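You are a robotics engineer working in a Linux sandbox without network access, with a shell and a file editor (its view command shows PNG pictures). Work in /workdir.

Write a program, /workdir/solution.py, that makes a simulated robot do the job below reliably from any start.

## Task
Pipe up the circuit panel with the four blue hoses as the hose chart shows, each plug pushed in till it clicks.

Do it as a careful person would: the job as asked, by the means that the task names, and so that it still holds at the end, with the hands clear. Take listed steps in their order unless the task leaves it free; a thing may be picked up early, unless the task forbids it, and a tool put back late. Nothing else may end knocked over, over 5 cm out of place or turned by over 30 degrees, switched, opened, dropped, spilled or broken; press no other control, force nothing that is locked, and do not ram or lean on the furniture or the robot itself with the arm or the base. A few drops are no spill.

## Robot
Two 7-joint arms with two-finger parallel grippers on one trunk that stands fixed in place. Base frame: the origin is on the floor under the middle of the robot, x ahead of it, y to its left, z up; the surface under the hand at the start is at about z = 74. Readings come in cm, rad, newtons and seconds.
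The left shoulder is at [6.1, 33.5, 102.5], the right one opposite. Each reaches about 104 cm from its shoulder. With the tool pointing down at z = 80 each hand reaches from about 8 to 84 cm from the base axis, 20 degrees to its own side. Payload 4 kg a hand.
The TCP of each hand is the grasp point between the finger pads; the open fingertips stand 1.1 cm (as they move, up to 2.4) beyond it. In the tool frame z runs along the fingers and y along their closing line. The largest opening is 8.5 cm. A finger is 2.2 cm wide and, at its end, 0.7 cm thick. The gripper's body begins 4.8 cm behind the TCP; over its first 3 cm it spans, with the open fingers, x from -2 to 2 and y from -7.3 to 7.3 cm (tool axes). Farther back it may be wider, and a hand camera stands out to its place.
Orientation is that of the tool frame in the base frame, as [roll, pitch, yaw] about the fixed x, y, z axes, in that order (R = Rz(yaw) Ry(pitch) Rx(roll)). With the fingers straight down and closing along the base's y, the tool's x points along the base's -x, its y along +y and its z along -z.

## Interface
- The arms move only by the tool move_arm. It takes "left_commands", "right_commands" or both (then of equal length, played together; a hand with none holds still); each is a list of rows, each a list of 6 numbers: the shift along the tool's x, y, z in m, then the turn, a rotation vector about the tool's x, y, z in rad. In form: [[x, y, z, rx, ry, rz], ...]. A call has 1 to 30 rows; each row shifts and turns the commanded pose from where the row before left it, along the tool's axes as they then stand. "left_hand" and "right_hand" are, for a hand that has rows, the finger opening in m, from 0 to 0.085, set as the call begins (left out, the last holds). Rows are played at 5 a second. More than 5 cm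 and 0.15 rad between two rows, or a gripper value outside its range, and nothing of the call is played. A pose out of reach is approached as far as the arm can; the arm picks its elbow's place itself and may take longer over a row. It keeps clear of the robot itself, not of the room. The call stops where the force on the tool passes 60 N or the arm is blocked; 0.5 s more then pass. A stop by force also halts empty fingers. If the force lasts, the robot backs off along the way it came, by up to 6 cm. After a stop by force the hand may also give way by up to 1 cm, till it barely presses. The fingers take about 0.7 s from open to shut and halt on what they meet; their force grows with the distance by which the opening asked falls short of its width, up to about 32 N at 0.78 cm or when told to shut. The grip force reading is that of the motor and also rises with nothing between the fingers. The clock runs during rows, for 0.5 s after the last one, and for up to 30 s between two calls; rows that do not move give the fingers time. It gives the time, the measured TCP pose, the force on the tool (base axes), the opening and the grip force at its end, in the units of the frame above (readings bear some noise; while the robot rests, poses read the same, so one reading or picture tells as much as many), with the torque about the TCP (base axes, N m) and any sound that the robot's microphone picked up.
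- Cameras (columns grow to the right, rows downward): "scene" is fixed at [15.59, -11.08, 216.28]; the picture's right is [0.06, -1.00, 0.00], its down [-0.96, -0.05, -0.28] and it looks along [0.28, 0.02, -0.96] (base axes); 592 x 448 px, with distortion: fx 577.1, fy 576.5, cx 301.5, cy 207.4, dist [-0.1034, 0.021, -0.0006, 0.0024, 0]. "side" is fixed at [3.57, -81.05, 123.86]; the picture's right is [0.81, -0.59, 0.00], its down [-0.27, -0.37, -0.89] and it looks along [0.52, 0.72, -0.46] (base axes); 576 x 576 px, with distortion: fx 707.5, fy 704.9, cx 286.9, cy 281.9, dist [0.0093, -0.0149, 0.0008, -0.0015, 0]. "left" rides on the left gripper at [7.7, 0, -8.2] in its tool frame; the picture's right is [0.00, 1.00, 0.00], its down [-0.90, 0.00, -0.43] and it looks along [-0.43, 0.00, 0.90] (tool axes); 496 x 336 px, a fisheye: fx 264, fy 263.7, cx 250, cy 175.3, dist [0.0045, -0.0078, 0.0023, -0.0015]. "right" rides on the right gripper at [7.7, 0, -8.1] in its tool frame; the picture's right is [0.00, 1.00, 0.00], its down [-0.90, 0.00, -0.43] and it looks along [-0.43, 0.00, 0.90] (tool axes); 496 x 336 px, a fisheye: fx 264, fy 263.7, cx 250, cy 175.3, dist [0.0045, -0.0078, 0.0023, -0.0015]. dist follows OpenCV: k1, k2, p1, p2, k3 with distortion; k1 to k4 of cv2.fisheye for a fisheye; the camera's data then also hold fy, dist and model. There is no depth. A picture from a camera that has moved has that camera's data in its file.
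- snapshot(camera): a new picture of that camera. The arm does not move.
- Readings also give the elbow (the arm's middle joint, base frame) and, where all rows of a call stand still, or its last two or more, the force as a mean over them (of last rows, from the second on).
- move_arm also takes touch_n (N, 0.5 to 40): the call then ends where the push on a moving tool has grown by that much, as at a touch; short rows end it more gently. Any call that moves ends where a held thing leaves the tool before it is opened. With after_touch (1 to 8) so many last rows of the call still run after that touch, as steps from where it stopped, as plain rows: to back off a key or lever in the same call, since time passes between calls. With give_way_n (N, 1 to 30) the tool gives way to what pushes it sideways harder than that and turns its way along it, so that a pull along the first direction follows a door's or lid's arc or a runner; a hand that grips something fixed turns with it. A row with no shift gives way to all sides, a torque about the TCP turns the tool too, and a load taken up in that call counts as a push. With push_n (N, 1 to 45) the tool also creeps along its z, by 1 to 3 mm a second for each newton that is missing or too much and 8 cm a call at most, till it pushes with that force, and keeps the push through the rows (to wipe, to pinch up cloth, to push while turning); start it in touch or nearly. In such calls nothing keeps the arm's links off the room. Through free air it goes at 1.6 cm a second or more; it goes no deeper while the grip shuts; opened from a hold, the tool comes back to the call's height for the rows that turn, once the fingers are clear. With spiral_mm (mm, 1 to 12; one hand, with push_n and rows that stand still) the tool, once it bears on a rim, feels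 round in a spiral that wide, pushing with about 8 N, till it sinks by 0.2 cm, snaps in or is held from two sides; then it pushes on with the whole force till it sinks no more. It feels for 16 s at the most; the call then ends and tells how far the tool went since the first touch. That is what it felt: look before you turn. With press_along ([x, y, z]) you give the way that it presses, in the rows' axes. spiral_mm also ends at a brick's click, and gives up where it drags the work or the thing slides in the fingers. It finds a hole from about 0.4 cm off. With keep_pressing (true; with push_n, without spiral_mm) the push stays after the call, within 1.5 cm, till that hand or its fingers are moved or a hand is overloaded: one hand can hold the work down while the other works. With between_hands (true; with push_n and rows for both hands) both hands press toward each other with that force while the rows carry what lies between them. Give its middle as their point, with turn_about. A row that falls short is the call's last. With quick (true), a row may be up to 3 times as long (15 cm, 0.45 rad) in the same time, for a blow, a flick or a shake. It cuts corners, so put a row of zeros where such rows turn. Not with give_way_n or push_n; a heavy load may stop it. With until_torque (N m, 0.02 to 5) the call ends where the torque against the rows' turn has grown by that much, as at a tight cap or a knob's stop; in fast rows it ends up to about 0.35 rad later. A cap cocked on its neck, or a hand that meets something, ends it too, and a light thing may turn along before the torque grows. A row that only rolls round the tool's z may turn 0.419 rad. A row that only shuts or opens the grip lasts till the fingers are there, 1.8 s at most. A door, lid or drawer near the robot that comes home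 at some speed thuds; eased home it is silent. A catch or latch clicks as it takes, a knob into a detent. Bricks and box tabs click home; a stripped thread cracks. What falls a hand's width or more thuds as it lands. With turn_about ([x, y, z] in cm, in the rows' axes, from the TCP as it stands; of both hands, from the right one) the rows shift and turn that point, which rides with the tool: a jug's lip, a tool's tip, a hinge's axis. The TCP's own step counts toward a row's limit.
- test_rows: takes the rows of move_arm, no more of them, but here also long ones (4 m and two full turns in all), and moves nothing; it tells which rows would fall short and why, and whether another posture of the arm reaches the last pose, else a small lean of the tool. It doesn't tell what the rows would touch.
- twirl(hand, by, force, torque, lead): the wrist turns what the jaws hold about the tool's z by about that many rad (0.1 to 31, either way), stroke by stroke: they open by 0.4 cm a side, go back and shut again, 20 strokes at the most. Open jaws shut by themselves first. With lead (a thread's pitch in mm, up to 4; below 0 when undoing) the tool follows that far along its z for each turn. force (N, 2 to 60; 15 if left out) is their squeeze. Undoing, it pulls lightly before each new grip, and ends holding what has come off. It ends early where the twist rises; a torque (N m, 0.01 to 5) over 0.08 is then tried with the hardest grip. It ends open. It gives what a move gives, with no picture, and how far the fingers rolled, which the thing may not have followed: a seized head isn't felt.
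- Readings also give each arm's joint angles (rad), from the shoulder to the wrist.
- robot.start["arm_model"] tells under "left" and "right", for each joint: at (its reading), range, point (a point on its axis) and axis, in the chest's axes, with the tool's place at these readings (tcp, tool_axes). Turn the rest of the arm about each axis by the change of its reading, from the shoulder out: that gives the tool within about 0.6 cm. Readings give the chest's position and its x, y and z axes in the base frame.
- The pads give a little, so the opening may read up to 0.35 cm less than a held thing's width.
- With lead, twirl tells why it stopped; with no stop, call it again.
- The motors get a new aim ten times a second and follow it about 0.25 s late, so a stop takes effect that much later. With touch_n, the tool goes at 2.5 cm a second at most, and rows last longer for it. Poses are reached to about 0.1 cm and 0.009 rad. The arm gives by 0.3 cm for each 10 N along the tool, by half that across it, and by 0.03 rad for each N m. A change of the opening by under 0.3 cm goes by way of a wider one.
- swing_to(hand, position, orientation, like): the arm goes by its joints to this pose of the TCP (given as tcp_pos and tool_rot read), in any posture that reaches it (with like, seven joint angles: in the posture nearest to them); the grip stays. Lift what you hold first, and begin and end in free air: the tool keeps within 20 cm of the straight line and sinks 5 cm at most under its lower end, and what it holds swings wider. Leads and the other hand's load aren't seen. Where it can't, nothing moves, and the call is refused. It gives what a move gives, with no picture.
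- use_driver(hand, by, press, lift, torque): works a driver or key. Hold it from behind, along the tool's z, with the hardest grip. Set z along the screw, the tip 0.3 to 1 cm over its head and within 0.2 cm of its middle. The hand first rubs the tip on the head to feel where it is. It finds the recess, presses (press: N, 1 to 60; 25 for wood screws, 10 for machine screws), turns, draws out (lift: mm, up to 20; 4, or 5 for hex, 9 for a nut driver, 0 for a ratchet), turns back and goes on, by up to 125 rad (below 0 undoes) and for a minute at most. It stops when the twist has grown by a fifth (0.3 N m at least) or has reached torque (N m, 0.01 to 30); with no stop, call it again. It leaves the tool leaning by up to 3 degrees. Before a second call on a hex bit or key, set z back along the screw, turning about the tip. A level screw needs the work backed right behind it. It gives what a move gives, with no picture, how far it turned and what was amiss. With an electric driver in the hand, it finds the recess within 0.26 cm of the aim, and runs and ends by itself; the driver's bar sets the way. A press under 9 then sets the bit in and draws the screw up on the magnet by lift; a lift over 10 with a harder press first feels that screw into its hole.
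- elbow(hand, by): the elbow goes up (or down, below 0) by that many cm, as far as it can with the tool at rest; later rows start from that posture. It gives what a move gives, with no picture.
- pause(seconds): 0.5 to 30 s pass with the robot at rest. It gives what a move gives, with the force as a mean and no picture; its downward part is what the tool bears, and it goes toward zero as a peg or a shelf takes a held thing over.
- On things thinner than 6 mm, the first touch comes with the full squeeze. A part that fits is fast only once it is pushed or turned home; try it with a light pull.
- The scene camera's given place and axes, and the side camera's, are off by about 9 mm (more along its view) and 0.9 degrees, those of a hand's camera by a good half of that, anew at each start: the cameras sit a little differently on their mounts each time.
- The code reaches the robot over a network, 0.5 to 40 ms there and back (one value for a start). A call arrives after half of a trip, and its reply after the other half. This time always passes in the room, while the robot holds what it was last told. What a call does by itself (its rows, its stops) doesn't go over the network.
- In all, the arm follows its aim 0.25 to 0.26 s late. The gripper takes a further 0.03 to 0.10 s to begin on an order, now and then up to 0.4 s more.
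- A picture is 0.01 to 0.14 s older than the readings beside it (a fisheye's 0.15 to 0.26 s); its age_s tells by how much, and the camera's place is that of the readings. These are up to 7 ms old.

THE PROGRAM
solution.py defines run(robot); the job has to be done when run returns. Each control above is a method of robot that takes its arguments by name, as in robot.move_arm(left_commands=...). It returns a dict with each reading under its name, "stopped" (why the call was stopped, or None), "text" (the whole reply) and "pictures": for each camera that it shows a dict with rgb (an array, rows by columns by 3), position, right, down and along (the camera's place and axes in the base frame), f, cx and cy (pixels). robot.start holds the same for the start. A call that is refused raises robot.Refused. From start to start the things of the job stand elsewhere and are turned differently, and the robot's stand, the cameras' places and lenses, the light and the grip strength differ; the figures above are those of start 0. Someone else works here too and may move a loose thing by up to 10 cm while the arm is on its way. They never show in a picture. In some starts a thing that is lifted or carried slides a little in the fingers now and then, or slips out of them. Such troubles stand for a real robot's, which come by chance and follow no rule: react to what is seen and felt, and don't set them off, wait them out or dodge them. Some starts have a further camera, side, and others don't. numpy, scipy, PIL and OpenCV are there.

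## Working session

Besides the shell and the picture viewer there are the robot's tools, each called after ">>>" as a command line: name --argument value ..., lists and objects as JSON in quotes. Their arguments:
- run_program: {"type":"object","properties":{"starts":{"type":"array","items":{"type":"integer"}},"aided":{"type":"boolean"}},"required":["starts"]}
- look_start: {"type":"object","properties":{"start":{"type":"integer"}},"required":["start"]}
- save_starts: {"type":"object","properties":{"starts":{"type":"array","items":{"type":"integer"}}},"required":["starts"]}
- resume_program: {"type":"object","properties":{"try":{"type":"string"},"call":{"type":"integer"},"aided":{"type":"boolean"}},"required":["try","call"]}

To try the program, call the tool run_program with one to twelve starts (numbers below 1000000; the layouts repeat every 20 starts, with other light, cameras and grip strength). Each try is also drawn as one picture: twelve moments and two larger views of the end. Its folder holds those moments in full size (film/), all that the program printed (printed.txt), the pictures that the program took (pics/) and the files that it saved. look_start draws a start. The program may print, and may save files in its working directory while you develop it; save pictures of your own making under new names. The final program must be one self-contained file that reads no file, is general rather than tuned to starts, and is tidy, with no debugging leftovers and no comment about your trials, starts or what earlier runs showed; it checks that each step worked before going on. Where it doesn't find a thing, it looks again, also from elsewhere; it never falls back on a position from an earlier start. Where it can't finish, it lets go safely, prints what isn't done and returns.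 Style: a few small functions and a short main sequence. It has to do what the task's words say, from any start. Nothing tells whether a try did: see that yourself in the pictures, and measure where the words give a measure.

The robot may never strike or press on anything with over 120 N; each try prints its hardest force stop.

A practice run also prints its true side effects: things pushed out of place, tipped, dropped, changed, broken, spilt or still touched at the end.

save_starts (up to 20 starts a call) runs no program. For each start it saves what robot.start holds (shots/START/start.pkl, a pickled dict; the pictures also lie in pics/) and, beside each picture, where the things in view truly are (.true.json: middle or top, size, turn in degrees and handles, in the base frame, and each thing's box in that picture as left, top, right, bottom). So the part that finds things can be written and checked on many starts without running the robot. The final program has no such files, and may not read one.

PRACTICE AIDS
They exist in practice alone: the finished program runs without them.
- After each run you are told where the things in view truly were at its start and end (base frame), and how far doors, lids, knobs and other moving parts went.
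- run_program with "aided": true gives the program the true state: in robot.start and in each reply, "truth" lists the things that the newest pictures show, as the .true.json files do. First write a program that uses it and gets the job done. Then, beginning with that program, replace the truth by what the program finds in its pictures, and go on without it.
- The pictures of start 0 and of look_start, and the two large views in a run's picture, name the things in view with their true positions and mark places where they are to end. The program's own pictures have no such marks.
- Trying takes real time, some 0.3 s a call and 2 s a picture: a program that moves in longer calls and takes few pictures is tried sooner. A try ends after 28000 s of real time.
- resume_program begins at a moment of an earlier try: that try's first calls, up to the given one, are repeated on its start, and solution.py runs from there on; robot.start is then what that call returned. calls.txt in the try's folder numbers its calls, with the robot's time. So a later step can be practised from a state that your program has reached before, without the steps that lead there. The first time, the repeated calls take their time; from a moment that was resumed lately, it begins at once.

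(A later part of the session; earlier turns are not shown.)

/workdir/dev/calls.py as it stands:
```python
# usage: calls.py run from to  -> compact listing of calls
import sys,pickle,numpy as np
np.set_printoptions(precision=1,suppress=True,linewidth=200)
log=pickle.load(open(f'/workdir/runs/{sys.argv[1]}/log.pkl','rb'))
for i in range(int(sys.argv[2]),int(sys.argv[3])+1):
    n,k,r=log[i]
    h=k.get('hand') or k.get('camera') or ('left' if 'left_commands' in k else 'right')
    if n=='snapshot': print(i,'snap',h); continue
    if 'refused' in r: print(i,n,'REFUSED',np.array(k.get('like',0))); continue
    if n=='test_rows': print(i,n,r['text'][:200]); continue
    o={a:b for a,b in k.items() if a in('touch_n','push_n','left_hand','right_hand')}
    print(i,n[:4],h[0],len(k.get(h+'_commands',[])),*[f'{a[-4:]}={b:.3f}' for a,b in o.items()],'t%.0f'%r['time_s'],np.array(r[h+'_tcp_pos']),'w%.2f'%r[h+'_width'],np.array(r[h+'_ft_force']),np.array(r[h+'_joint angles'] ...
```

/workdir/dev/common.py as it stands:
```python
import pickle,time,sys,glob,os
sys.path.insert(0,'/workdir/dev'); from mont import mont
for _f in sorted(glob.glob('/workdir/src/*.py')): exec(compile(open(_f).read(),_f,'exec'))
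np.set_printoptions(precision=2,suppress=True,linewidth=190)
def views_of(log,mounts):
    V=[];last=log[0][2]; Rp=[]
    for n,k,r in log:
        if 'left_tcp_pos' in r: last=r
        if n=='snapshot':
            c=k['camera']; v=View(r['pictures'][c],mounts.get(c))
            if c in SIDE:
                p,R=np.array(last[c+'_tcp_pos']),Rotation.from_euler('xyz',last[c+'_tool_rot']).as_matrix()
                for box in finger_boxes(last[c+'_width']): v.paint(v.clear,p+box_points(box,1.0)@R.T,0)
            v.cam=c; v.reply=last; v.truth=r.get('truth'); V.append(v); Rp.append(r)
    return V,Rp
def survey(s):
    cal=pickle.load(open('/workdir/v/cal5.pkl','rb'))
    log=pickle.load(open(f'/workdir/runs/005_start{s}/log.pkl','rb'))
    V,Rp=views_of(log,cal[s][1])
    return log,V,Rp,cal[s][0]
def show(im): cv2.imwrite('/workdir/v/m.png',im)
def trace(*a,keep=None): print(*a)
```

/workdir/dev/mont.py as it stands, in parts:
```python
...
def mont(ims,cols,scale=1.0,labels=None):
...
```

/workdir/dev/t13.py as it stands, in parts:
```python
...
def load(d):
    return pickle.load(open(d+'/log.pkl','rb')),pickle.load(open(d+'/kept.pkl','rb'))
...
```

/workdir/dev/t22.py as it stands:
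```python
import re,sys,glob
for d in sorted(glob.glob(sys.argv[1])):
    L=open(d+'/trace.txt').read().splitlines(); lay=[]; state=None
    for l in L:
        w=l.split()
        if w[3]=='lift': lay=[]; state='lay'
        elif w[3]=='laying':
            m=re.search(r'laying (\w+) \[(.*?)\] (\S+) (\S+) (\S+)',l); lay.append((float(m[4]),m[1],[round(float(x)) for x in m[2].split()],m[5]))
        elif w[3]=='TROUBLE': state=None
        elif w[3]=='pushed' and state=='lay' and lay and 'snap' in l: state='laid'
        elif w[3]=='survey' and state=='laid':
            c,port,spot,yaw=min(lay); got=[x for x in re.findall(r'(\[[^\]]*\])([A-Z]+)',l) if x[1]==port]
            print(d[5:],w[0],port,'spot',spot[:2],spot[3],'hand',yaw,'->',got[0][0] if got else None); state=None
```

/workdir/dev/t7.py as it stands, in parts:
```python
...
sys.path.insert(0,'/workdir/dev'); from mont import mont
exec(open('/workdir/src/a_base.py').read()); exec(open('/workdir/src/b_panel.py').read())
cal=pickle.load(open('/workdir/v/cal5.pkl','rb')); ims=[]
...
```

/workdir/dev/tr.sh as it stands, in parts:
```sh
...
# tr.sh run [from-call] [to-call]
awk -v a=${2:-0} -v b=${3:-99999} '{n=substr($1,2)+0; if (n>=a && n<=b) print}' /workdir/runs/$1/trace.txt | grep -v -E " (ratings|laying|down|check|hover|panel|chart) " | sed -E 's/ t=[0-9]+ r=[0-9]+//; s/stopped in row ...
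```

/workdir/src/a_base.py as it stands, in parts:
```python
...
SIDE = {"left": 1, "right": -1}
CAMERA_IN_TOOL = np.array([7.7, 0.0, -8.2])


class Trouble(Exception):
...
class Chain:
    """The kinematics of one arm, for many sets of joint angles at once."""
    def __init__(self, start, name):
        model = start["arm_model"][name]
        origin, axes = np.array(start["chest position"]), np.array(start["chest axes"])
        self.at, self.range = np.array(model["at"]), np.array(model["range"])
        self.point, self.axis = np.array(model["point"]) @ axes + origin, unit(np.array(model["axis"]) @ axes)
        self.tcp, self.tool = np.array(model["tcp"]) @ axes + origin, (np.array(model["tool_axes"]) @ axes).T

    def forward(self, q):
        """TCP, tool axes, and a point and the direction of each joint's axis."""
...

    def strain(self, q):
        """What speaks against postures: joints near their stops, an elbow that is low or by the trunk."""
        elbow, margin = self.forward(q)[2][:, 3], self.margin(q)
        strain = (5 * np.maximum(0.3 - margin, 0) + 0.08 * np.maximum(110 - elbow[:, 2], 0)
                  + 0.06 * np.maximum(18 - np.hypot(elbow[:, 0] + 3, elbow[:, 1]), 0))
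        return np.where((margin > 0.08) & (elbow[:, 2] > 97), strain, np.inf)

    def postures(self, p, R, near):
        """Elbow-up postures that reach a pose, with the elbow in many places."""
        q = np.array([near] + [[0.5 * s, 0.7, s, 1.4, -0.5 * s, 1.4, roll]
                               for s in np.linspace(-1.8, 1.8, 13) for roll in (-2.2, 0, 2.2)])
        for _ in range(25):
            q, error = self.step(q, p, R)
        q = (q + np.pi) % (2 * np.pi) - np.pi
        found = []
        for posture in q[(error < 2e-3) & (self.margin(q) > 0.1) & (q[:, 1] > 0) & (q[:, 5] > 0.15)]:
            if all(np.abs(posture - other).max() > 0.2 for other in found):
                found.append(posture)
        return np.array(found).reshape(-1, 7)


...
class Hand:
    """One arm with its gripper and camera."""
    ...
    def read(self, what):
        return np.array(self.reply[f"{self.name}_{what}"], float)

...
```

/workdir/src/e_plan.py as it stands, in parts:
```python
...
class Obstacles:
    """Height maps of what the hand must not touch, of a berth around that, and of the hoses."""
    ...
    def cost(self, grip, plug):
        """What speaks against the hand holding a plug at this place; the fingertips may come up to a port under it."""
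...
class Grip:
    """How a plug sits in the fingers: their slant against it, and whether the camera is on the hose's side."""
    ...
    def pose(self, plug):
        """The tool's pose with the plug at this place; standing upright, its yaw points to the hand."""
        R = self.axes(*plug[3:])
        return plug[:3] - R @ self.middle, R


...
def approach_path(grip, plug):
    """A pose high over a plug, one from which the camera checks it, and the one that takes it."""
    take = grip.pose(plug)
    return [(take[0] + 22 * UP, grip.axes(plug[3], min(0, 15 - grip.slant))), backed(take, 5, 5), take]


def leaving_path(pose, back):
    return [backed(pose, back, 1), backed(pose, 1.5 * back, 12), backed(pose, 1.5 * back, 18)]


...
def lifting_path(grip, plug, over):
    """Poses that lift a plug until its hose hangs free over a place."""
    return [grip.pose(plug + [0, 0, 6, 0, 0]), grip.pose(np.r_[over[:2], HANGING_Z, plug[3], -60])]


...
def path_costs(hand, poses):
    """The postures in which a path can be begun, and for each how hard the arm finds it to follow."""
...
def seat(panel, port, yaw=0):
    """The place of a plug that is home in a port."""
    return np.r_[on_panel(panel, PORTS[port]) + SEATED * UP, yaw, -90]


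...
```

```bash
cd /workdir && cat > dev/t24.py <<'EOF'
exec(open('/workdir/dev/common.py').read())
for d in sorted(glob.glob('/workdir/runs/00[67]_start*')):
    log=pickle.load(open(d+'/log.pkl','rb')); ch={h:Chain(log[0][2],h) for h in SIDE}; n_=0
    for i,(n,k,r) in enumerate(log):
        t=r.get('text','')
        if 'leant' in t or 'blocked' in t or 'out of reach' in t:
            n_+=1
            if n_>5: continue
            h=k.get('hand') or ('left' if 'left_commands' in k else 'right')
            q=np.array(r[h+'_joint angles']); p,R,pts,_=ch[h].forward(q[None])
            msg=[l[-90:] for l in t.splitlines() if 'leant' in l or 'blocked' in l or 'out of reach' in l]
            print(d[-10:],i,n[:5],h[0],'tcp',p[0].round(),'elb',pts[0,3].round(),'wr',pts[0,5].round(),q.round(1),msg[-1][-75:])
print(pts[0].round(1))
EOF
python dev/t24.py
```

```text
006_start0 324 move_ r tcp [ 45. -11.  84.] elb [ 0.  3. 81.] wr [ 22.  -5. 103.] [ 1.8  2.1  2.2  2.3 -1.7  1.4  0.1] 2 (row 1: the arm would meet the robot's body; short by 0.0 cm and 0.0 rad)
006_start1 173 move_ r tcp [ 31. -29.  81.] elb [ 30. -57. 127.] wr [ 27. -30. 112.] [-0.7  1.  -1.5  2.5  1.4  1.   1.6] : joint 4 at its end (1 is at the shoulder); short by 0.6 cm and 0.017 rad)
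006_start1 174 move_ r tcp [ 31. -29.  81.] elb [ 31. -58. 126.] wr [ 27. -30. 111.] [-0.8  1.  -1.5  2.5  1.4  1.1  1.6] : joint 4 at its end (1 is at the shoulder); short by 0.5 cm and 0.017 rad)
006_start9 279 move_ r tcp [40.  8. 82.] elb [  4.   0. 128.] wr [ 14.   8. 100.] [ 1.6  0.9  0.4  2.   1.4  0.7 -2.7] the right forearm leant on something, up to 16 N
007_start0 142 move_ l tcp [ 43.  29. 105.] elb [ 33.  38. 135.] wr [ 63.  33. 128.] [-0.2  0.7 -0.4  1.1 -0.   2.   2.4] : joint 6 at its end (1 is at the shoulder); short by 0.9 cm and 0.105 rad)
007_start1 232 move_ l tcp [ 31.   9. 114.] elb [ 33.  34. 135.] wr [ 45.   6. 141.] [ 3.1 -0.7  1.7  1.2  0.3  2.1  1.7] oint 1, 6 at its end (1 is at the shoulder); short by 1.3 cm and 0.052 rad)
007_start1 233 move_ l tcp [ 31.   9. 114.] elb [ 34.  34. 134.] wr [ 45.   6. 141.] [ 3.1 -0.7  1.7  1.2  0.3  2.   1.7] oint 1, 6 at its end (1 is at the shoulder); short by 2.8 cm and 0.105 rad)
007_start1 234 move_ l tcp [ 31.   9. 114.] elb [ 34.  34. 134.] wr [ 45.   5. 141.] [ 3.1 -0.7  1.6  1.2  0.3  2.1  1.7] oint 1, 6 at its end (1 is at the shoulder); short by 0.3 cm and 0.017 rad)
007_start1 235 move_ l tcp [ 31.   9. 114.] elb [ 34.  34. 134.] wr [ 45.   5. 141.] [ 3.1 -0.7  1.6  1.2  0.3  2.   1.7] oint 1, 6 at its end (1 is at the shoulder); short by 0.4 cm and 0.017 rad)
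007_start1 236 move_ l tcp [ 31.   9. 113.] elb [ 34.  34. 134.] wr [ 45.   5. 141.] [ 3.1 -0.8  1.6  1.2  0.3  2.1  1.7] oint 1, 6 at its end (1 is at the shoulder); short by 0.3 cm and 0.017 rad)
07_start16 62 move_ l tcp [40.  3. 83.] elb [  4.   1. 130.] wr [ 16.  -4. 102.] [ 1.6  0.8  0.5  2.1  1.2  0.6 -2.7] ked (arm near the robot's body); the commanded pose is now the measured one
07_start16 72 move_ l tcp [40.  3. 82.] elb [  4.   0. 129.] wr [ 15.  -4. 100.] [ 1.6  0.9  0.4  2.1  1.2  0.7 -2.8] the left forearm leant on something, up to 18 N
07_start16 248 move_ r tcp [40. -6. 82.] elb [  4.   1. 127.] wr [17.  7. 99.] [ 1.6  1.   0.5  2.   0.9  0.8 -2.6] the right forearm leant on something, up to 21 N
07_start16 250 move_ r tcp [38. -5. 84.] elb [  5.  -0. 129.] wr [ 15.   8. 101.] [ 1.6  0.9  0.4  2.   0.9  0.9 -2.6] ked (arm near the robot's body); the commanded pose is now the measured one
07_start19 100 move_ l tcp [36. 17. 82.] elb [  4.  -0. 128.] wr [ 18.  -1. 100.] [-1.6 -0.9 -2.6  2.1  0.7  0.7 -2.6] the left forearm leant on something, up to 14 N
07_start19 102 move_ l tcp [36. 17. 82.] elb [  4.  -0. 128.] wr [ 18.  -1. 100.] [-1.6 -0.9 -2.6  2.1  0.7  0.7 -2.6] ked (arm near the robot's body); the commanded pose is now the measured one
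07_start19 104 swing l tcp [36. 17. 82.] elb [  4.  -0. 128.] wr [ 18.  -1. 100.] [-1.6 -0.9 -2.6  2.1  0.7  0.7 -2.6] ked (arm near the robot's body); the commanded pose is now the measured one
007_start9 87 move_ l tcp [38. 18. 93.] elb [ 21.  18. 139.] wr [ 12.  11. 109.] [ 0.8  0.5 -0.6  2.5  1.5  1.3 -2.9] 2: joint 4 at its end (1 is at the shoulder); short by 0.5 cm and 0.14 rad)
007_start9 88 move_ l tcp [38. 18. 93.] elb [ 21.  18. 139.] wr [ 12.  11. 109.] [ 0.8  0.5 -0.6  2.5  1.5  1.3 -2.9] 1: joint 4 at its end (1 is at the shoulder); short by 1.0 cm and 0.14 rad)
007_start9 89 move_ l tcp [38. 18. 93.] elb [ 25.  19. 137.] wr [ 12.  11. 109.] [ 0.7  0.6 -0.8  2.5  1.5  1.5 -2.9] : joint 4 at its end (1 is at the shoulder); short by 0.5 cm and 0.052 rad)
007_start9 90 move_ l tcp [38. 18. 93.] elb [ 30.  19. 134.] wr [ 12.  11. 109.] [ 0.6  0.7 -1.1  2.5  1.4  1.7 -2.9] : joint 4 at its end (1 is at the shoulder); short by 0.4 cm and 0.052 rad)
007_start9 110 move_ l tcp [61. 90. 47.] elb [17. 70. 86.] wr [40. 80. 68.] [-1.3  2.  -1.   0.8 -0.9 -0.1 -0.6] the right forearm leant on something, up to 597 N
[[  6.   33.   89.6]
 [  5.5  33.2 102.5]
 [ 10.8  51.8  94.2]
 [ 17.1  70.3  86.4]
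 [ 32.6  76.6  74. ]
 [ 40.4  79.8  67.5]
 [ 51.5  85.4  56.4]]
```

View /workdir/start0/pics/000_side.png

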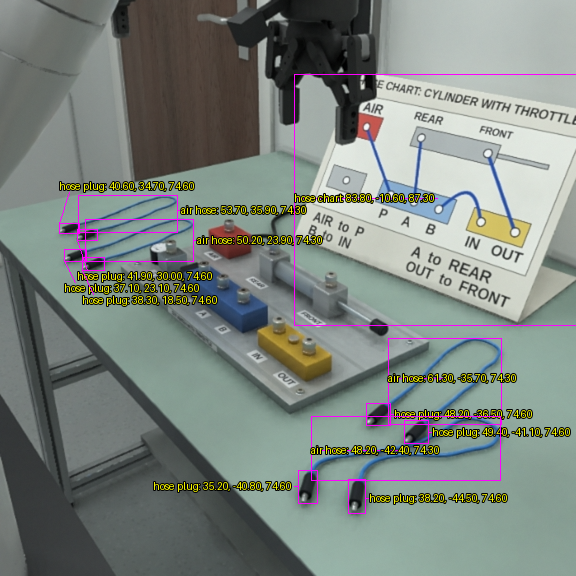

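```bash
cd /workdir && ls runs/007_start19/film | head -20; python - <<'EOF'
import pickle,cv2,numpy as np,glob
ims=[cv2.imread(f) for f in sorted(glob.glob('runs/007_start19/film/*.png'))]
print([i.shape for i in ims])
cv2.imwrite('v/m.png',np.hstack([cv2.resize(i,(int(i.shape[1]*440/i.shape[0]),440)) for i in (ims[2],ims[-2],ims[-1])]))
EOF
```

```text
00_0s.png
01_50s.png
02_90s.png
03_158s.png
04_205s.png
05_278s.png
06_398s.png
07_553s.png
08_739s.png
09_924s.png
10_987s.png
11_1114s.png
[(400, 640, 3), (400, 640, 3), (400, 640, 3), (400, 640, 3), (400, 640, 3), (400, 640, 3), (400, 640, 3), (400, 640, 3), (400, 640, 3), (400, 640, 3), (400, 640, 3), (400, 640, 3)]
```

View /workdir/v/m.png

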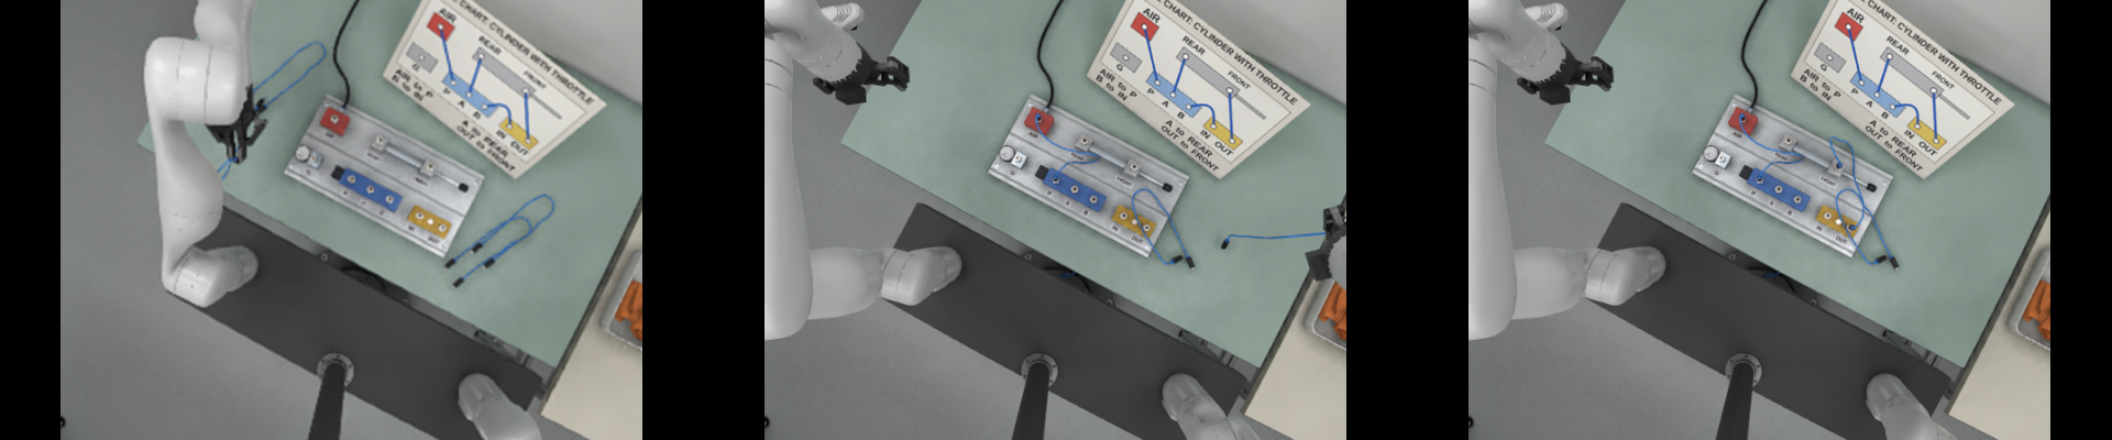

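```bash
cd /workdir
python dev/t22.py 'runs/007*' | cut -c1-200; grep -h -A1 " ratings " runs/007_start{0,1,16,19}/trace.txt | grep -B1 -E "\](AIR|IN|OUT|FRONT|REAR|A|B|P)( |$)" | grep -v "^--" | sed -E 's/ t=[0-9]+ r=[0-9]+//; s/, /,/g; s/,0\.[67],[-0-9.]+,[-0-9.]+\]/]/g' | cut -c1-170 | head -60; python - <<'EOF'
import pickle
log=pickle.load(open('/workdir/runs/007_start1/log.pkl','rb'))
for t in log[348][2]['truth']: print(t)
EOF
```

```text
007_start0 #91 AIR spot [-3, 39] 120 hand 240.0 -> [1.1, 37.9, 0.7, 139.9, 0.0]
007_start0 #283 IN spot [-3, -43] 264 hand 105.0 -> [2.7, -40.2, 0.7, 298.2, 0.0]
007_start0 #329 FRONT spot [12, -40] 272 hand 120.0 -> [4.5, -35.3, 0.7, 242.8, 0.0]
007_start1 #54 AIR spot [1, 40] 112 hand 240.0 -> [-3.8, 41.1, 0.7, 137.7, 0.0]
007_start1 #336 IN spot [-13, -36] 240 hand 90.0 -> None
007_start1 #525 FRONT spot [12, -40] 272 hand 120.0 -> [17.7, -27.8, 0.7, 124.1, 0.0]
007_start16 #51 AIR spot [12, 45] 88 hand 240.0 -> [6.2, 41.5, 0.7, 120.2, 0.0]
007_start16 #237 IN spot [-13, -36] 240 hand 105.0 -> [-11.0, -37.9, 0.7, 225.9, 0.0]
007_start16 #282 FRONT spot [4, -39] 256 hand 120.0 -> [9.5, -32.1, 0.7, 272.4, -14.7]
007_start19 #89 AIR spot [-1, 43] 112 hand 255.0 -> [-2.7, 34.2, 0.7, 125.3, 0.0]
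007_start19 #135 A spot [-14, 23] 120 hand 255.0 -> None
007_start19 #366 OUT spot [12, -43] 296 hand 135.0 -> [14.6, -43.7, 0.7, 234.5, 0.0]
007_start9 #54 AIR spot [12, 42] 88 hand 270.0 -> [11.9, 42.4, 0.7, 58.9, 0.0]
007_start9 #472 IN spot [-13, -36] 240 hand 315.0 -> [-13.5, -33.9, 0.7, 329.4, 0.0]
#91 ratings {(0,2): 0.31,(0,3): 0.07,(1,3): 0.44,(2,3): 0.05}
#91 survey left 1 [11.9,37.3] [1.1,37.9]AIR [-6.5,35.6,1.0,281.5,-27.8]
#283 ratings {(0,1): 0.04,(0,3): 0.39,(1,2): 0.21,(1,3): 0.36,(2,3): 0.0}
#283 survey right 3 [2.7,-40.2]IN [-8.5,-37.4] [-11.6,-33.8]
#329 ratings {(0,1): 0.39}
#329 survey right 5 [4.5,-35.3]FRONT
#54 ratings {(0,1): 0.29,(0,2): 0.17,(0,3): 0.11,(0,4): 0.42,(1,2): 0.22,(1,3): 0.09,(1,4): 0.37,(2,3): 0.08,(2,4): 0.44,(3,4): 0.22}
#54 survey left 1 [-5.7,31.6] [-6.4,27.2] [-3.8,41.1]AIR [20.8,18.9]
#348 ratings {(0,1): 0.06}
#348 survey right 3 [5.3,-25.6]IN
#525 ratings {(0,1): -0.01,(0,2): 0.25}
#525 survey right 4 [17.7,-27.8]FRONT
#51 ratings {(0,1): 0.04,(0,2): 0.05,(0,3): 0.42,(1,2): 0.26,(1,3): 0.33,(2,3): 0.41}
#51 survey left 1 [6.2,41.5]AIR [0.3,39.1] [0.5,34.3]
#237 ratings {(0,2): -0.02,(0,3): 0.09,(1,3): 0.4,(2,3): 0.02}
#237 survey right 3 [8.5,-40.6] [-11.0,-37.9]IN [12.3,-32.0,1.1,324.9,-45.7]
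#282 ratings {(0,1): 0.23}
#282 survey right 5 [9.5,-32.1]FRONT
#299 ratings {(0,1): 0.35}
#299 survey right 5 [5.0,-37.8,0.9,233.2,-23.9]FRONT
#316 ratings {(0,1): 0.42}
#316 survey right 5 [5.0,-40.4]FRONT
#89 ratings {(0,2): 0.27,(0,3): 0.05,(1,3): 0.43,(2,3): 0.04}
#89 survey left 1 [6.7,45.9] [-2.7,34.2]AIR [4.5,33.6]
#366 ratings {(0,2): 0.25,(0,3): 0.3,(1,2): 0.0,(1,3): 0.44,(2,3): 0.29}
#366 survey right 3 [-3.0,-29.9,0.9,319.7,-28.0] [14.6,-43.7]OUT [-2.1,-33.3]
#383 ratings {(0,1): 0.26,(0,3): 0.33,(1,3): 0.27,(2,3): 0.45}
#383 survey right 3 [-3.0,-29.9,0.9,320.1,-28.4] [-2.2,-33.3] [10.5,-49.9]OUT
{'name': 'air hose', 'centre': [44.7, 10.0, 82.9], 'corners': [[39.8, 16.1, 80.0], [42.1, -1.8, 83.0], [52.8, 8.5, 83.4], [51.5, 12.8, 84.9]], 'top_z': 85.6}
{'name': 'hose plug', 'centre': [52.8, 8.5, 81.4], 'size': [1.3, 1.3, 3.6], 'yaw': -29.0, 'tilt': 0, 'foot_top_z': [79.6, 83.2]}
{'name': 'hose plug', 'centre': [42.1, -1.8, 81.0], 'size': [1.3, 1.3, 3.6], 'yaw': 68.0, 'tilt': 0, 'foot_top_z': [79.2, 82.8]}
{'name': 'air hose', 'centre': [24.8, 15.5, 3.1], 'corners': [[15.5, 11.2, 4.9], [27.3, 5.1, 0.6], [28.7, 5.2, 0.6], [29.1, 23.5, 2.5]], 'top_z': 6.7}
{'name': 'hose plug', 'centre': [30.6, 5.6, 0.6], 'size': [1.3, 1.3, 3.6], 'yaw': -81.0, 'tilt': 90, 'foot_top_z': [-0.2, 1.4]}
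{'name': 'hose plug', 'centre': [15.5, 10.9, 1.8], 'size': [1.3, 1.3, 3.6], 'yaw': -74.0, 'tilt': 5, 'foot_top_z': [-0.1, 3.6]}
{'name': 'air hose', 'centre': [46.5, -47.8, 75.5], 'corners': [[35.6, -50.0, 74.8], [36.0, -52.2, 74.6], [52.2, -54.3, 75.2], [47.4, -33.9, 74.6]], 'top_z': 78.1}
{'name': 'hose plug', 'centre': [47.3, -31.9, 74.6], 'size': [1.3, 1.3, 3.6], 'yaw': -176.0, 'tilt': 90, 'foot_top_z': [73.8, 75.4]}
{'name': 'hose plug', 'centre': [36.8, -54.1, 74.6], 'size': [1.3, 1.3, 3.6], 'yaw': -157.0, 'tilt': 90, 'foot_top_z': [73.9, 75.4]}
{'name': 'air hose', 'centre': [30.0, -24.1, 72.2], 'corners': [[24.4, -24.8, 73.2], [24.4, -24.9, 72.3], [41.7, -20.5, 84.4], [42.1, -19.8, 82.4]], 'top_z': 84.4}
{'name': 'hose plug', 'centre': [25.7, -25.3, 51.2], 'size': [1.3, 1.3, 3.6], 'yaw': 3.0, 'tilt': 2, 'foot_top_z': [49.4, 53.0]}
{'name': 'hose plug', 'centre': [42.1, -19.8, 80.4], 'size': [1.3, 1.3, 3.6], 'yaw': 157.0, 'tilt': 0, 'foot_top_z': [78.6, 82.2]}
{'name': 'hose chart', 'centre': [77.4, -16.8, 87.3], 'size': [42.0, 19.3, 26.5], 'yaw': -106.0, 'tilt': 0, 'foot_top_z': [74.0, 100.5]}
```

```bash
cd /workdir && cp -r src src_v2 && python - <<'EOF'
import re
s=open('src/a_base.py').read()
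old=s[s.index('    def strain(self, q):'):s.index('    def postures(self, p, R, near):')]
new='''    def strain(self, q):
        """What speaks against postures: joints near their stops, a low or twisted elbow, links by the mast or the other arm."""
        joints, margin = self.forward(q)[2], self.margin(q)
        links = np.concatenate([np.linspace(joints[:, 1], joints[:, 3], 4), np.linspace(joints[:, 3], joints[:, 5], 4)])
        room = np.linalg.norm(links[:, :, None, :2] - self.posts, axis=-1).min((0, 2))
        strain = (5 * np.maximum(0.3 - margin, 0) + 0.08 * np.maximum(110 - joints[:, 3, 2], 0)
                  + 0.1 * np.maximum(21 - room, 0) + np.maximum(np.abs(q[:, 2]) - 1.7, 0) * np.maximum(3 - 4 * q[:, 1], 0))
        return np.where((margin > 0.08) & (joints[:, 3, 2] > 97) & (room > 14), strain, np.inf)

'''
s=s.replace(old,new)
s=s.replace('''(np.array(model["tool_axes"]) @ axes).T
''','''(np.array(model["tool_axes"]) @ axes).T
        self.posts = np.array([MAST, self.point[1, :2] * [1, -0.9]])
''')
s=s.replace('''CAMERA_IN_TOOL = np.array([7.7, 0.0, -8.2])
''','''CAMERA_IN_TOOL = np.array([7.7, 0.0, -8.2])
MAST = (-5.0, 0.0)
''')
open('src/a_base.py','w').write(s)
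EOF
cat > dev/t25.py <<'EOF'
exec(open('/workdir/dev/common.py').read())
st=pickle.load(open('/workdir/shots/0/start.pkl','rb'))
class Rb: start=st
hand=Hand(Rb,'left'); g=Grip(38)
def c(poses):
    P,C=path_costs(hand,poses); return C.min() if len(C) else np.inf
f=lambda v:' - ' if v==np.inf else '%3.1f'%v
yaws=range(0,360,20)
print(' '*14,*['%3d'%y for y in yaws])
t=time.time()
for x,y in ((27,25),(27,45),(40,20),(40,35),(40,55),(55,35)):
    for name in ('take','appr','lift'):
        row=[]
        for yaw in yaws:
            plug=np.array([x,y,74.65,yaw,0.]); ap=approach_path(g,plug)
            poses={'take':ap[2:]+ap[2:],'appr':ap,'lift':ap+lifting_path(g,plug,np.array([45,y]))}[name]
            row.append(c(poses))
        print((x,y),name,*map(f,row))
print(time.time()-t)
EOF
python dev/t25.py
```

```text
                 0  20  40  60  80 100 120 140 160 180 200 220 240 260 280 300 320 340
(27, 25) take  -   -   -  1.1 0.3 0.1 0.1 0.1 0.1 0.1 0.1 0.2 0.4 1.2  -   -   -   - 
(27, 25) appr  -   -   -   -   -  0.1 0.2 0.2 0.2 0.2 0.2 0.3 0.4 1.3  -   -   -   - 
(27, 25) lift  -   -   -   -   -  0.2 0.2 0.2 0.2 0.2 0.2 0.3 1.0  -   -   -   -   - 
(27, 45) take  -   -   -   -   -   -  0.5 0.1 0.1 0.1 0.1 0.1 0.1 0.1 0.2 0.6  -   - 
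(27, 45) appr  -   -   -   -   -   -  0.4 0.1 0.2 0.2 0.2 0.2 0.2 0.2 0.3 0.6  -   - 
(27, 45) lift  -   -   -   -   -   -   -  0.1 0.2 0.2 0.2 0.2 0.2 0.2 0.6  -   -   - 
(40, 20) take  -   -  0.4 0.1 0.1 0.1 0.1 0.1 0.2 0.2 0.2 0.2 0.2 0.2 0.5  -   -   - 
(40, 20) appr  -   -  0.3 0.1 0.1 0.1 0.1 0.1 0.2 0.2 0.2 0.2 0.2 0.3 0.7  -   -   - 
(40, 20) lift  -   -   -  1.0 0.2 0.1 0.1 0.2 0.2 0.2 0.2 0.2 0.3 1.1  -   -   -   - 
(40, 35) take  -   -   -  0.9 0.1 0.1 0.1 0.1 0.1 0.1 0.2 0.2 0.2 0.2 0.2 0.6  -   - 
(40, 35) appr  -   -   -  0.8 0.1 0.1 0.1 0.1 0.1 0.2 0.2 0.2 0.2 0.2 0.2 0.7  -   - 
(40, 35) lift  -   -   -   -  1.0 0.2 0.1 0.1 0.2 0.2 0.2 0.2 0.2 0.3 0.9  -   -   - 
(40, 55) take  -   -   -   -  0.6 0.1 0.1 0.1 0.1 0.1 0.1 0.2 0.2 0.2 0.2 0.2 0.2 0.4
(40, 55) appr  -   -   -   -  0.5 0.1 0.1 0.1 0.1 0.1 0.2 0.2 0.2 0.2 0.2 0.2 0.3 0.5
(40, 55) lift  -   -   -   -   -   -  0.7 0.1 0.1 0.1 0.2 0.2 0.2 0.2 0.2 0.9  -   - 
(55, 35) take 0.8 0.5 0.2 0.1 0.1 0.1 0.1 0.1 0.2 0.5 0.3 0.2 0.2 0.2 0.2 0.2 0.1 0.4
(55, 35) appr  -   -  0.1 0.1 0.1 0.1 0.1 0.4  -   -   -  0.8 0.3 0.3 0.3 0.3 0.3  - 
(55, 35) lift  -   -   -   -  1.0 0.2 0.1 0.4  -   -   -  0.8 0.3 0.3 0.9  -   -   - 
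4.5253586769104
```

```bash
cd /workdir && cat > dev/t26.py <<'EOF'
exec(open('/workdir/dev/common.py').read())
st=pickle.load(open('/workdir/shots/0/start.pkl','rb'))
class Rb: start=st
g=Grip(38)
f=lambda v:' - ' if v==np.inf else '%3.1f'%v
yaws=range(0,360,15)
print(' '*18,*['%3d'%y for y in yaws])
for px,py in ((37,-7),(37,13),(47,-7),(47,13)):
    panel=np.array([px,py,74,0.]); ob=Obstacles(panel,np.array([px+22,py-3,0.]),[],[])
    for port,hn in (('AIR','left'),('P','left'),('A','left'),('REAR','left'),('B','right'),('IN','right'),('OUT','right'),('FRONT','right')):
        hand=Hand(Rb,hn); row=[]
        for yaw in yaws:
            goal=seat(panel,port,yaw); oc=ob.cost(g,goal)
            if oc==np.inf: row.append(' x '); continue
            P,C=path_costs(hand,[g.pose(np.r_[goal[:2],CARRY_Z,goal[3:]]),g.pose(goal),*leaving_path(g.pose(goal),6)])
            row.append(f(C.min() if len(C) else np.inf))
        print('%2d %3d %-5s %-5s'%(px,py,port,hn),*row)
EOF
python dev/t26.py
```

```text
                     0  15  30  45  60  75  90 105 120 135 150 165 180 195 210 225 240 255 270 285 300 315 330 345
37  -7 AIR   left   x   x   -   -  0.0 0.1 0.1 0.1 1.3  -   -   -  1.3 0.7 0.4 0.4 0.6  -   -   -   -   x   x   x 
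37  -7 P     left   -   -  0.7 0.1 0.1 0.1 0.3  -   -   -   -   x   -   x   -   -   -   -   -   -   -   -   -   - 
37  -7 A     left   -   -  0.7 0.1 0.1 0.1 0.2  -   -   -   -   x   -   x   -   -   -   -   -   -   -   -   -   - 
37  -7 REAR  left   x   x   x  1.0 0.1 0.1 0.1 0.1 1.0  -  1.4 0.6 0.5 0.5 0.9 1.0  -   -   -   -   -   x   x   x 
37  -7 B     right  -   -   -   -   -   -   -  1.6 0.9 0.9  -   x   -   x   -   -   -   -  0.3 0.1 0.1 0.0 1.1  - 
37  -7 IN    right  -   -   -   -   -   -  1.2 0.5 0.6 1.5  -   x   x   x   -   -   -  1.0 0.1 0.1 0.0 0.5  -   - 
37  -7 OUT   right  -   -   -   -   -  1.1 0.6 0.4 1.0  -   -   x   x   x   -   -   -  0.5 0.1 0.1 0.1 1.0  -   - 
37  -7 FRONT right  x   x   x   x   -   -   -  0.6 0.4 0.4 0.8 1.3  -   -   -   -  1.1 0.1 0.1 0.1 0.3  -   x   x 
37  13 AIR   left   x   x   -   -   -  0.1 0.1 0.1 0.1 2.2  -   -   -   -   -  1.0 0.4 0.4 0.4  -   -   x   x   x 
37  13 P     left   -   -   -  0.4 0.1 0.1 0.1 1.2  -   -   -   x   -   x   -  1.1 0.6 0.9 1.6  -   -   -   -   - 
37  13 A     left   -   -  1.2 0.1 0.0 0.1 0.3  -   -   -   -   x   -   x   -  0.9 0.8 1.4  -   -   -   -   -   - 
37  13 REAR  left   x   x   x   -  0.3 0.1 0.1 0.1 1.0  -   -   -   -  1.2 0.8 0.4 0.4 0.7  -   -   -   x   x   x 
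37  13 B     right  -   -   -   -   -   -   -   -   -   -   -   x   -   x   -   -   -   -  0.2 0.1 0.1 0.1 0.6  - 
37  13 IN    right  -   -   -   -   -   -   -   -   -   -   -   x   x   x   -   -   -   -  0.4 0.1 0.1 0.1 0.6  - 
37  13 OUT   right  -   -   -   -   -   -   -   -  1.5 1.0 1.3  x   x   x   -   -   -   -  0.4 0.1 0.1 0.0 0.8  - 
37  13 FRONT right  x   x   x   x   -   -   -   -   -  0.9 0.8 0.4 0.5 0.7 1.5  -  1.0 0.2 0.1 0.1 0.1 1.0  x   x 
47  -7 AIR   left   x   x   -   -   -  0.1 0.1 0.1 0.1 0.8 1.3 1.2 0.5 0.4 0.4 0.4 0.4  -   -   -   -   x   x   x 
47  -7 P     left   -   -   -  0.7 0.1 0.1 0.1 0.3 1.3  -   -  1.0 0.6 0.4 0.8 0.9  -   -   -   -   -   -   -   - 
47  -7 A     left   -   -   -  0.6 0.1 0.1 0.1 0.1 1.0 1.4 1.1 0.5 0.5 0.8  -  1.4  -   -   -   -   -   -   -   - 
47  -7 REAR  left   x   x   x   -   -  0.1 0.1 0.1 0.2 0.3 0.4 0.4 0.4 0.4 0.4 0.5  -   -   -   -   -   x   x   x 
47  -7 B     right  -   -   -   -   -   -   -  1.1 0.4 0.4 0.5 1.0  -   -   -   -   -  0.1 0.1 0.1 0.0  -   -   - 
47  -7 IN    right  -   -   -   -   -   -  1.1 0.4 0.4 0.6  -   -   -   -   -   -  0.7 0.1 0.1 0.1 0.3  -   -   - 
47  -7 OUT   right  -   -   -   -   -   -  0.4 0.4 0.4 0.8  -   -   -   -   -   -  0.2 0.1 0.1 0.0 0.9  -   -   - 
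47  -7 FRONT right  x   x   x   x   -   -   -  0.8 0.4 0.4 0.4 0.4 1.3  -   -  0.6 0.1 0.1 0.1 0.1  -   -   x   x 
47  13 AIR   left   x   x   -   -   -   -  0.1 0.1 0.1 0.1 1.2  -   -   -  0.5 0.4 0.4 0.3 0.8  -   -   x   x   x 
47  13 P     left   -   -   -   -  0.2 0.1 0.1 0.1 0.9  -   -   -   -   -  1.4 0.4 0.4 0.5  -   -   -   -   -   - 
47  13 A     left   -   -   -   -  0.0 0.1 0.1 0.1 1.5  -   -   -   -  1.2 0.7 0.4 0.4 1.0  -   -   -   -   -   - 
47  13 REAR  left   x   x   x   -   -  0.1 0.1 0.1 0.1 0.6  -   -  1.3 0.4 0.4 0.4 0.4 0.9  -   -   -   x   x   x 
47  13 B     right  -   -   -   -   -   -   -   -   -  1.5  -  0.9 0.5 0.5 1.0 1.3 0.9 0.2 0.1 0.1 0.1 0.6  -   - 
47  13 IN    right  -   -   -   -   -   -   -   -  1.6 0.6 0.7 0.4 0.6 1.3  -   -  1.4 0.4 0.1 0.1 0.1 0.6  -   - 
47  13 OUT   right  -   -   -   -   -   -   -   -  0.8 0.4 0.4 0.7 1.0  -   -   -   -  0.1 0.1 0.1 0.1 0.9  -   - 
47  13 FRONT right  x   x   x   x   -   -   -   -   -  0.4 0.4 0.4 0.4 0.4 0.4 0.3 0.2 0.1 0.1 0.1  -   -   x   x 
```

```bash
cd /workdir && cat > dev/t27.py <<'EOF'
exec(open('/workdir/dev/common.py').read())
for d in sorted(glob.glob('/workdir/runs/006_start*')):
    K=[k for k in pickle.load(open(d+'/kept.pkl','rb')) if k[1]=='survey']
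    prev=None
    for i,_,k in K:
        for e in k['ends']:
            if e[2] and prev is not None:
                v=e[0][:2]-seat(k['panel'],e[2])[:2]; moved=min([np.linalg.norm(e[0][:2]-p[0][:2]) for p in prev]+[99])
                print(d[-9:],i,e[2],'dist %.1f az %.0f yaw %.0f moved %.1f'%(np.linalg.norm(v),np.degrees(np.arctan2(v[1],v[0]))%360,e[0][3]%360,moved))
        prev=k['ends']
EOF
python dev/t27.py | head -30
python - <<'EOF'
import pickle,numpy as np
np.set_printoptions(precision=1,suppress=True)
for s in (0,1,16,19,9):
    log=pickle.load(open(f'/workdir/runs/007_start{s}/log.pkl','rb')); last=None; n=0
    for i,(nm,k,r) in enumerate(log):
        if 'left_tcp_pos' in r: last=r
        if nm=='snapshot' and k['camera']=='scene' and n<4:
            P=[np.array(t['centre']) for t in r['truth'] if t['name']=='hose plug']; T=[t['tilt'] for t in r['truth'] if t['name']=='hose plug']
            top=max(P,key=lambda p:p[2])
            if top[2]<105: continue
            j=min([j for j in range(len(P)) if P[j] is not top],key=lambda j:np.linalg.norm((P[j]-top)[:2])-3*(P[j][2]>75.5)); n+=1
            print(s,i,'top',top,'low-top',P[j]-top,'tilt',T[j],'prev',log[i-1][0],log[i-2][0])
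EOF
```

```text
0 36 top [ 49.9  23.8 118.8] low-top [  7.5   2.5 -39.2] tilt 1 prev move_arm move_arm
0 74 top [ 53.4  35.5 118.7] low-top [  9.3   2.4 -38.9] tilt 6 prev move_arm move_arm
0 77 top [ 41.6  27.4 116.7] low-top [ -0.8   1.  -41.8] tilt 66 prev move_arm swing_to
0 119 top [ 48.6  40.8 118.3] low-top [ -3.9   0.4 -38.4] tilt 40 prev move_arm move_arm
1 37 top [ 53.8  24.3 118.6] low-top [  5.4  -7.4 -39. ] tilt 4 prev move_arm move_arm
1 40 top [ 40.   28.9 116.5] low-top [  7.1   1.7 -39.7] tilt 6 prev move_arm swing_to
1 82 top [ 48.2  21.8 118.7] low-top [  8.3  -0.7 -39.2] tilt 1 prev move_arm move_arm
1 171 top [ 40.1  34.1 118.4] low-top [ -2.1   0.2 -38.3] tilt 42 prev move_arm move_arm
16 34 top [ 44.7  26.2 118.9] low-top [  7.7  -0.1 -39.3] tilt 2 prev move_arm move_arm
16 37 top [ 51.2  39.  116.6] low-top [ -9.3  -1.8 -42. ] tilt 90 prev move_arm swing_to
16 89 top [ 54.5  35.7 118.4] low-top [  8.7   1.1 -39.1] tilt 1 prev move_arm move_arm
16 182 top [ 41.5 -27.2 118.6] low-top [  9.3   3.9 -39.3] tilt 15 prev move_arm move_arm
19 34 top [ 44.9  41.1 118.7] low-top [  5.1   0.8 -38.9] tilt 14 prev move_arm move_arm
19 72 top [ 36.6  41.3 118.7] low-top [  4.5   5.4 -44.1] tilt 90 prev move_arm move_arm
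19 75 top [ 35.1  51.2 116.7] low-top [ -2.1   6.3 -39. ] tilt 16 prev move_arm swing_to
19 118 top [ 53.9  49.6 118.2] low-top [  8.6  -2.4 -39. ] tilt 1 prev move_arm move_arm
9 37 top [ 47.   46.6 118.5] low-top [  3.9   4.  -39.7] tilt 6 prev move_arm move_arm
9 40 top [ 53.7  50.5 116.5] low-top [  1.    5.6 -40.2] tilt 2 prev move_arm swing_to
9 375 top [ 43.9 -15.6 118.3] low-top [  1.3   0.7 -43.7] tilt 90 prev move_arm move_arm
9 396 top [ 51.1 -24.3 118.3] low-top [ -3.3   5.8 -38. ] tilt 19 prev move_arm move_armTraceback (most recent call last):
  File "/workdir/dev/t27.py", line 6, in <module>
    for e in k['ends']:
             ~^^^^^^^^
KeyError: 'ends'
```

```bash
cd /workdir && cat > dev/t27.py <<'EOF'
exec(open('/workdir/dev/common.py').read())
for d in sorted(glob.glob('/workdir/runs/006_start*')):
    log=pickle.load(open(d+'/log.pkl','rb')); seen=set(); first=None
    for i,(nm,k,r) in enumerate(log):
        if nm!='snapshot' or 'truth' not in r: continue
        T=r['truth']
        for j,t in enumerate(T):
            if t['name']=='air hose' and j+2<len(T) and T[j+1]['name']==T[j+2]['name']=='hose plug':
                a,b=sorted(T[j+1:j+3],key=lambda t:t['tilt'])
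                if a['tilt']<2 and 79<a['centre'][2]<83 and b['tilt']>60 and b['centre'][2]<77:
                    key=tuple(np.round(a['centre'][:2]))
                    if key in seen: continue
                    seen.add(key); v=np.array(b['centre'])-a['centre']
                    print(d[-9:],i,'dist %.1f az %.0f yaw %.0f'%(np.linalg.norm(v[:2]),np.degrees(np.arctan2(v[1],v[0]))%360,(b['yaw']-90)%360))
EOF
python dev/t27.py | head -30
```

```text
06_start0 30 dist 28.6 az 101 yaw 292
06_start0 92 dist 25.2 az 110 yaw 344
06_start0 182 dist 20.4 az 237 yaw 57
06_start0 304 dist 27.2 az 273 yaw 71
06_start1 118 dist 25.0 az 274 yaw 249
06_start1 160 dist 14.8 az 221 yaw 168
6_start16 29 dist 20.2 az 121 yaw 146
6_start16 71 dist 23.6 az 111 yaw 319
6_start16 174 dist 19.7 az 264 yaw 238
06_start9 98 dist 34.0 az 101 yaw 279
```

```bash
cd /workdir && cat > dev/t28.py <<'EOF'
exec(open('/workdir/dev/common.py').read())
for d in sorted(glob.glob('/workdir/runs/00[567]_start*')):
    log=pickle.load(open(d+'/log.pkl','rb')); ch=[]; first=None; out=[]; touched=False
    for i,(nm,k,r) in enumerate(log):
        if nm=='move_arm' and (k.get('left_hand')==0 or k.get('right_hand')==0): touched=True
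        for t in r.get('truth',[]):
            if t['name']=='hose chart' and (not ch or np.linalg.norm(np.array(t['centre'])-ch[-1][1])>0.5): ch.append((i,np.array(t['centre'])))
        P=[np.array(t['centre']) for t in r.get('truth',[]) if t['name']=='hose plug']
        if first is None: first=P
        if not touched:
            for p in P:
                if min(np.linalg.norm(p-q) for q in first)>1: out.append((i,p)); first=first+[p]
    print(d[-10:],'chart',ch,'early moves',out[:4])
EOF
python dev/t28.py; grep -h " check " runs/00[67]*/trace.txt | awk '{print $NF}' | sort -n | head -8 | tr '\n' ' '; grep -h "no longer" runs/00[67]*/trace.txt | head
```

```text
005_start1 chart [(0, array([ 77.4, -16.8,  87.3]))] early moves []
05_start10 chart [(0, array([67.9, -2.3, 87.3]))] early moves []
05_start15 chart [(0, array([78.1, -2.5, 87.3]))] early moves []
05_start16 chart [(0, array([ 79.5, -11.8,  87.3]))] early moves []
05_start19 chart [(0, array([69.8,  1.8, 87.3]))] early moves []
005_start9 chart [(0, array([78.7,  6.2, 87.3]))] early moves []
006_start0 chart [(0, array([ 83.8, -10.6,  87.3]))] early moves []
006_start1 chart [(0, array([ 77.4, -16.8,  87.3]))] early moves []
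06_start16 chart [(0, array([ 79.5, -11.8,  87.3]))] early moves []
006_start9 chart [(0, array([78.7,  6.2, 87.3]))] early moves []
007_start0 chart [(0, array([ 83.8, -10.6,  87.3]))] early moves []
007_start1 chart [(0, array([ 77.4, -16.8,  87.3]))] early moves []
07_start16 chart [(0, array([ 79.5, -11.8,  87.3]))] early moves []
07_start19 chart [(0, array([69.8,  1.8, 87.3]))] early moves []
007_start9 chart [(0, array([78.7,  6.2, 87.3]))] early moves []
0.85 0.92 0.94 0.94 0.96 1.0 1.0 1.02 
```

```bash
cd /workdir && python - <<'EOF'
import pickle,cv2,numpy as np,sys
sys.path.insert(0,'dev'); from mont import mont
S=[pickle.load(open(f'shots/{s}/start.pkl','rb')) for s in range(20)]
print([np.round(s['pictures']['side']['position']).tolist() for s in S if 'side' in s['pictures']])
cv2.imwrite('v/m.png',mont([s['pictures']['scene']['rgb'][...,::-1] for s in S],5,0.55))
EOF
```

```text
[[4.0, -81.0, 124.0], [11.0, 73.0, 128.0], [33.0, 129.0, 115.0], [5.0, -83.0, 114.0], [18.0, 92.0, 111.0], [10.0, -114.0, 144.0], [16.0, -88.0, 126.0], [7.0, -77.0, 119.0], [7.0, 91.0, 117.0], [0.0, 92.0, 106.0], [19.0, 95.0, 117.0], [15.0, 72.0, 131.0], [-35.0, 156.0, 126.0], [-19.0, 120.0, 132.0], [-5.0, -124.0, 131.0], [3.0, 83.0, 107.0], [37.0, 87.0, 107.0], [16.0, -81.0, 128.0], [13.0, 85.0, 124.0], [26.0, 102.0, 106.0]]
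```

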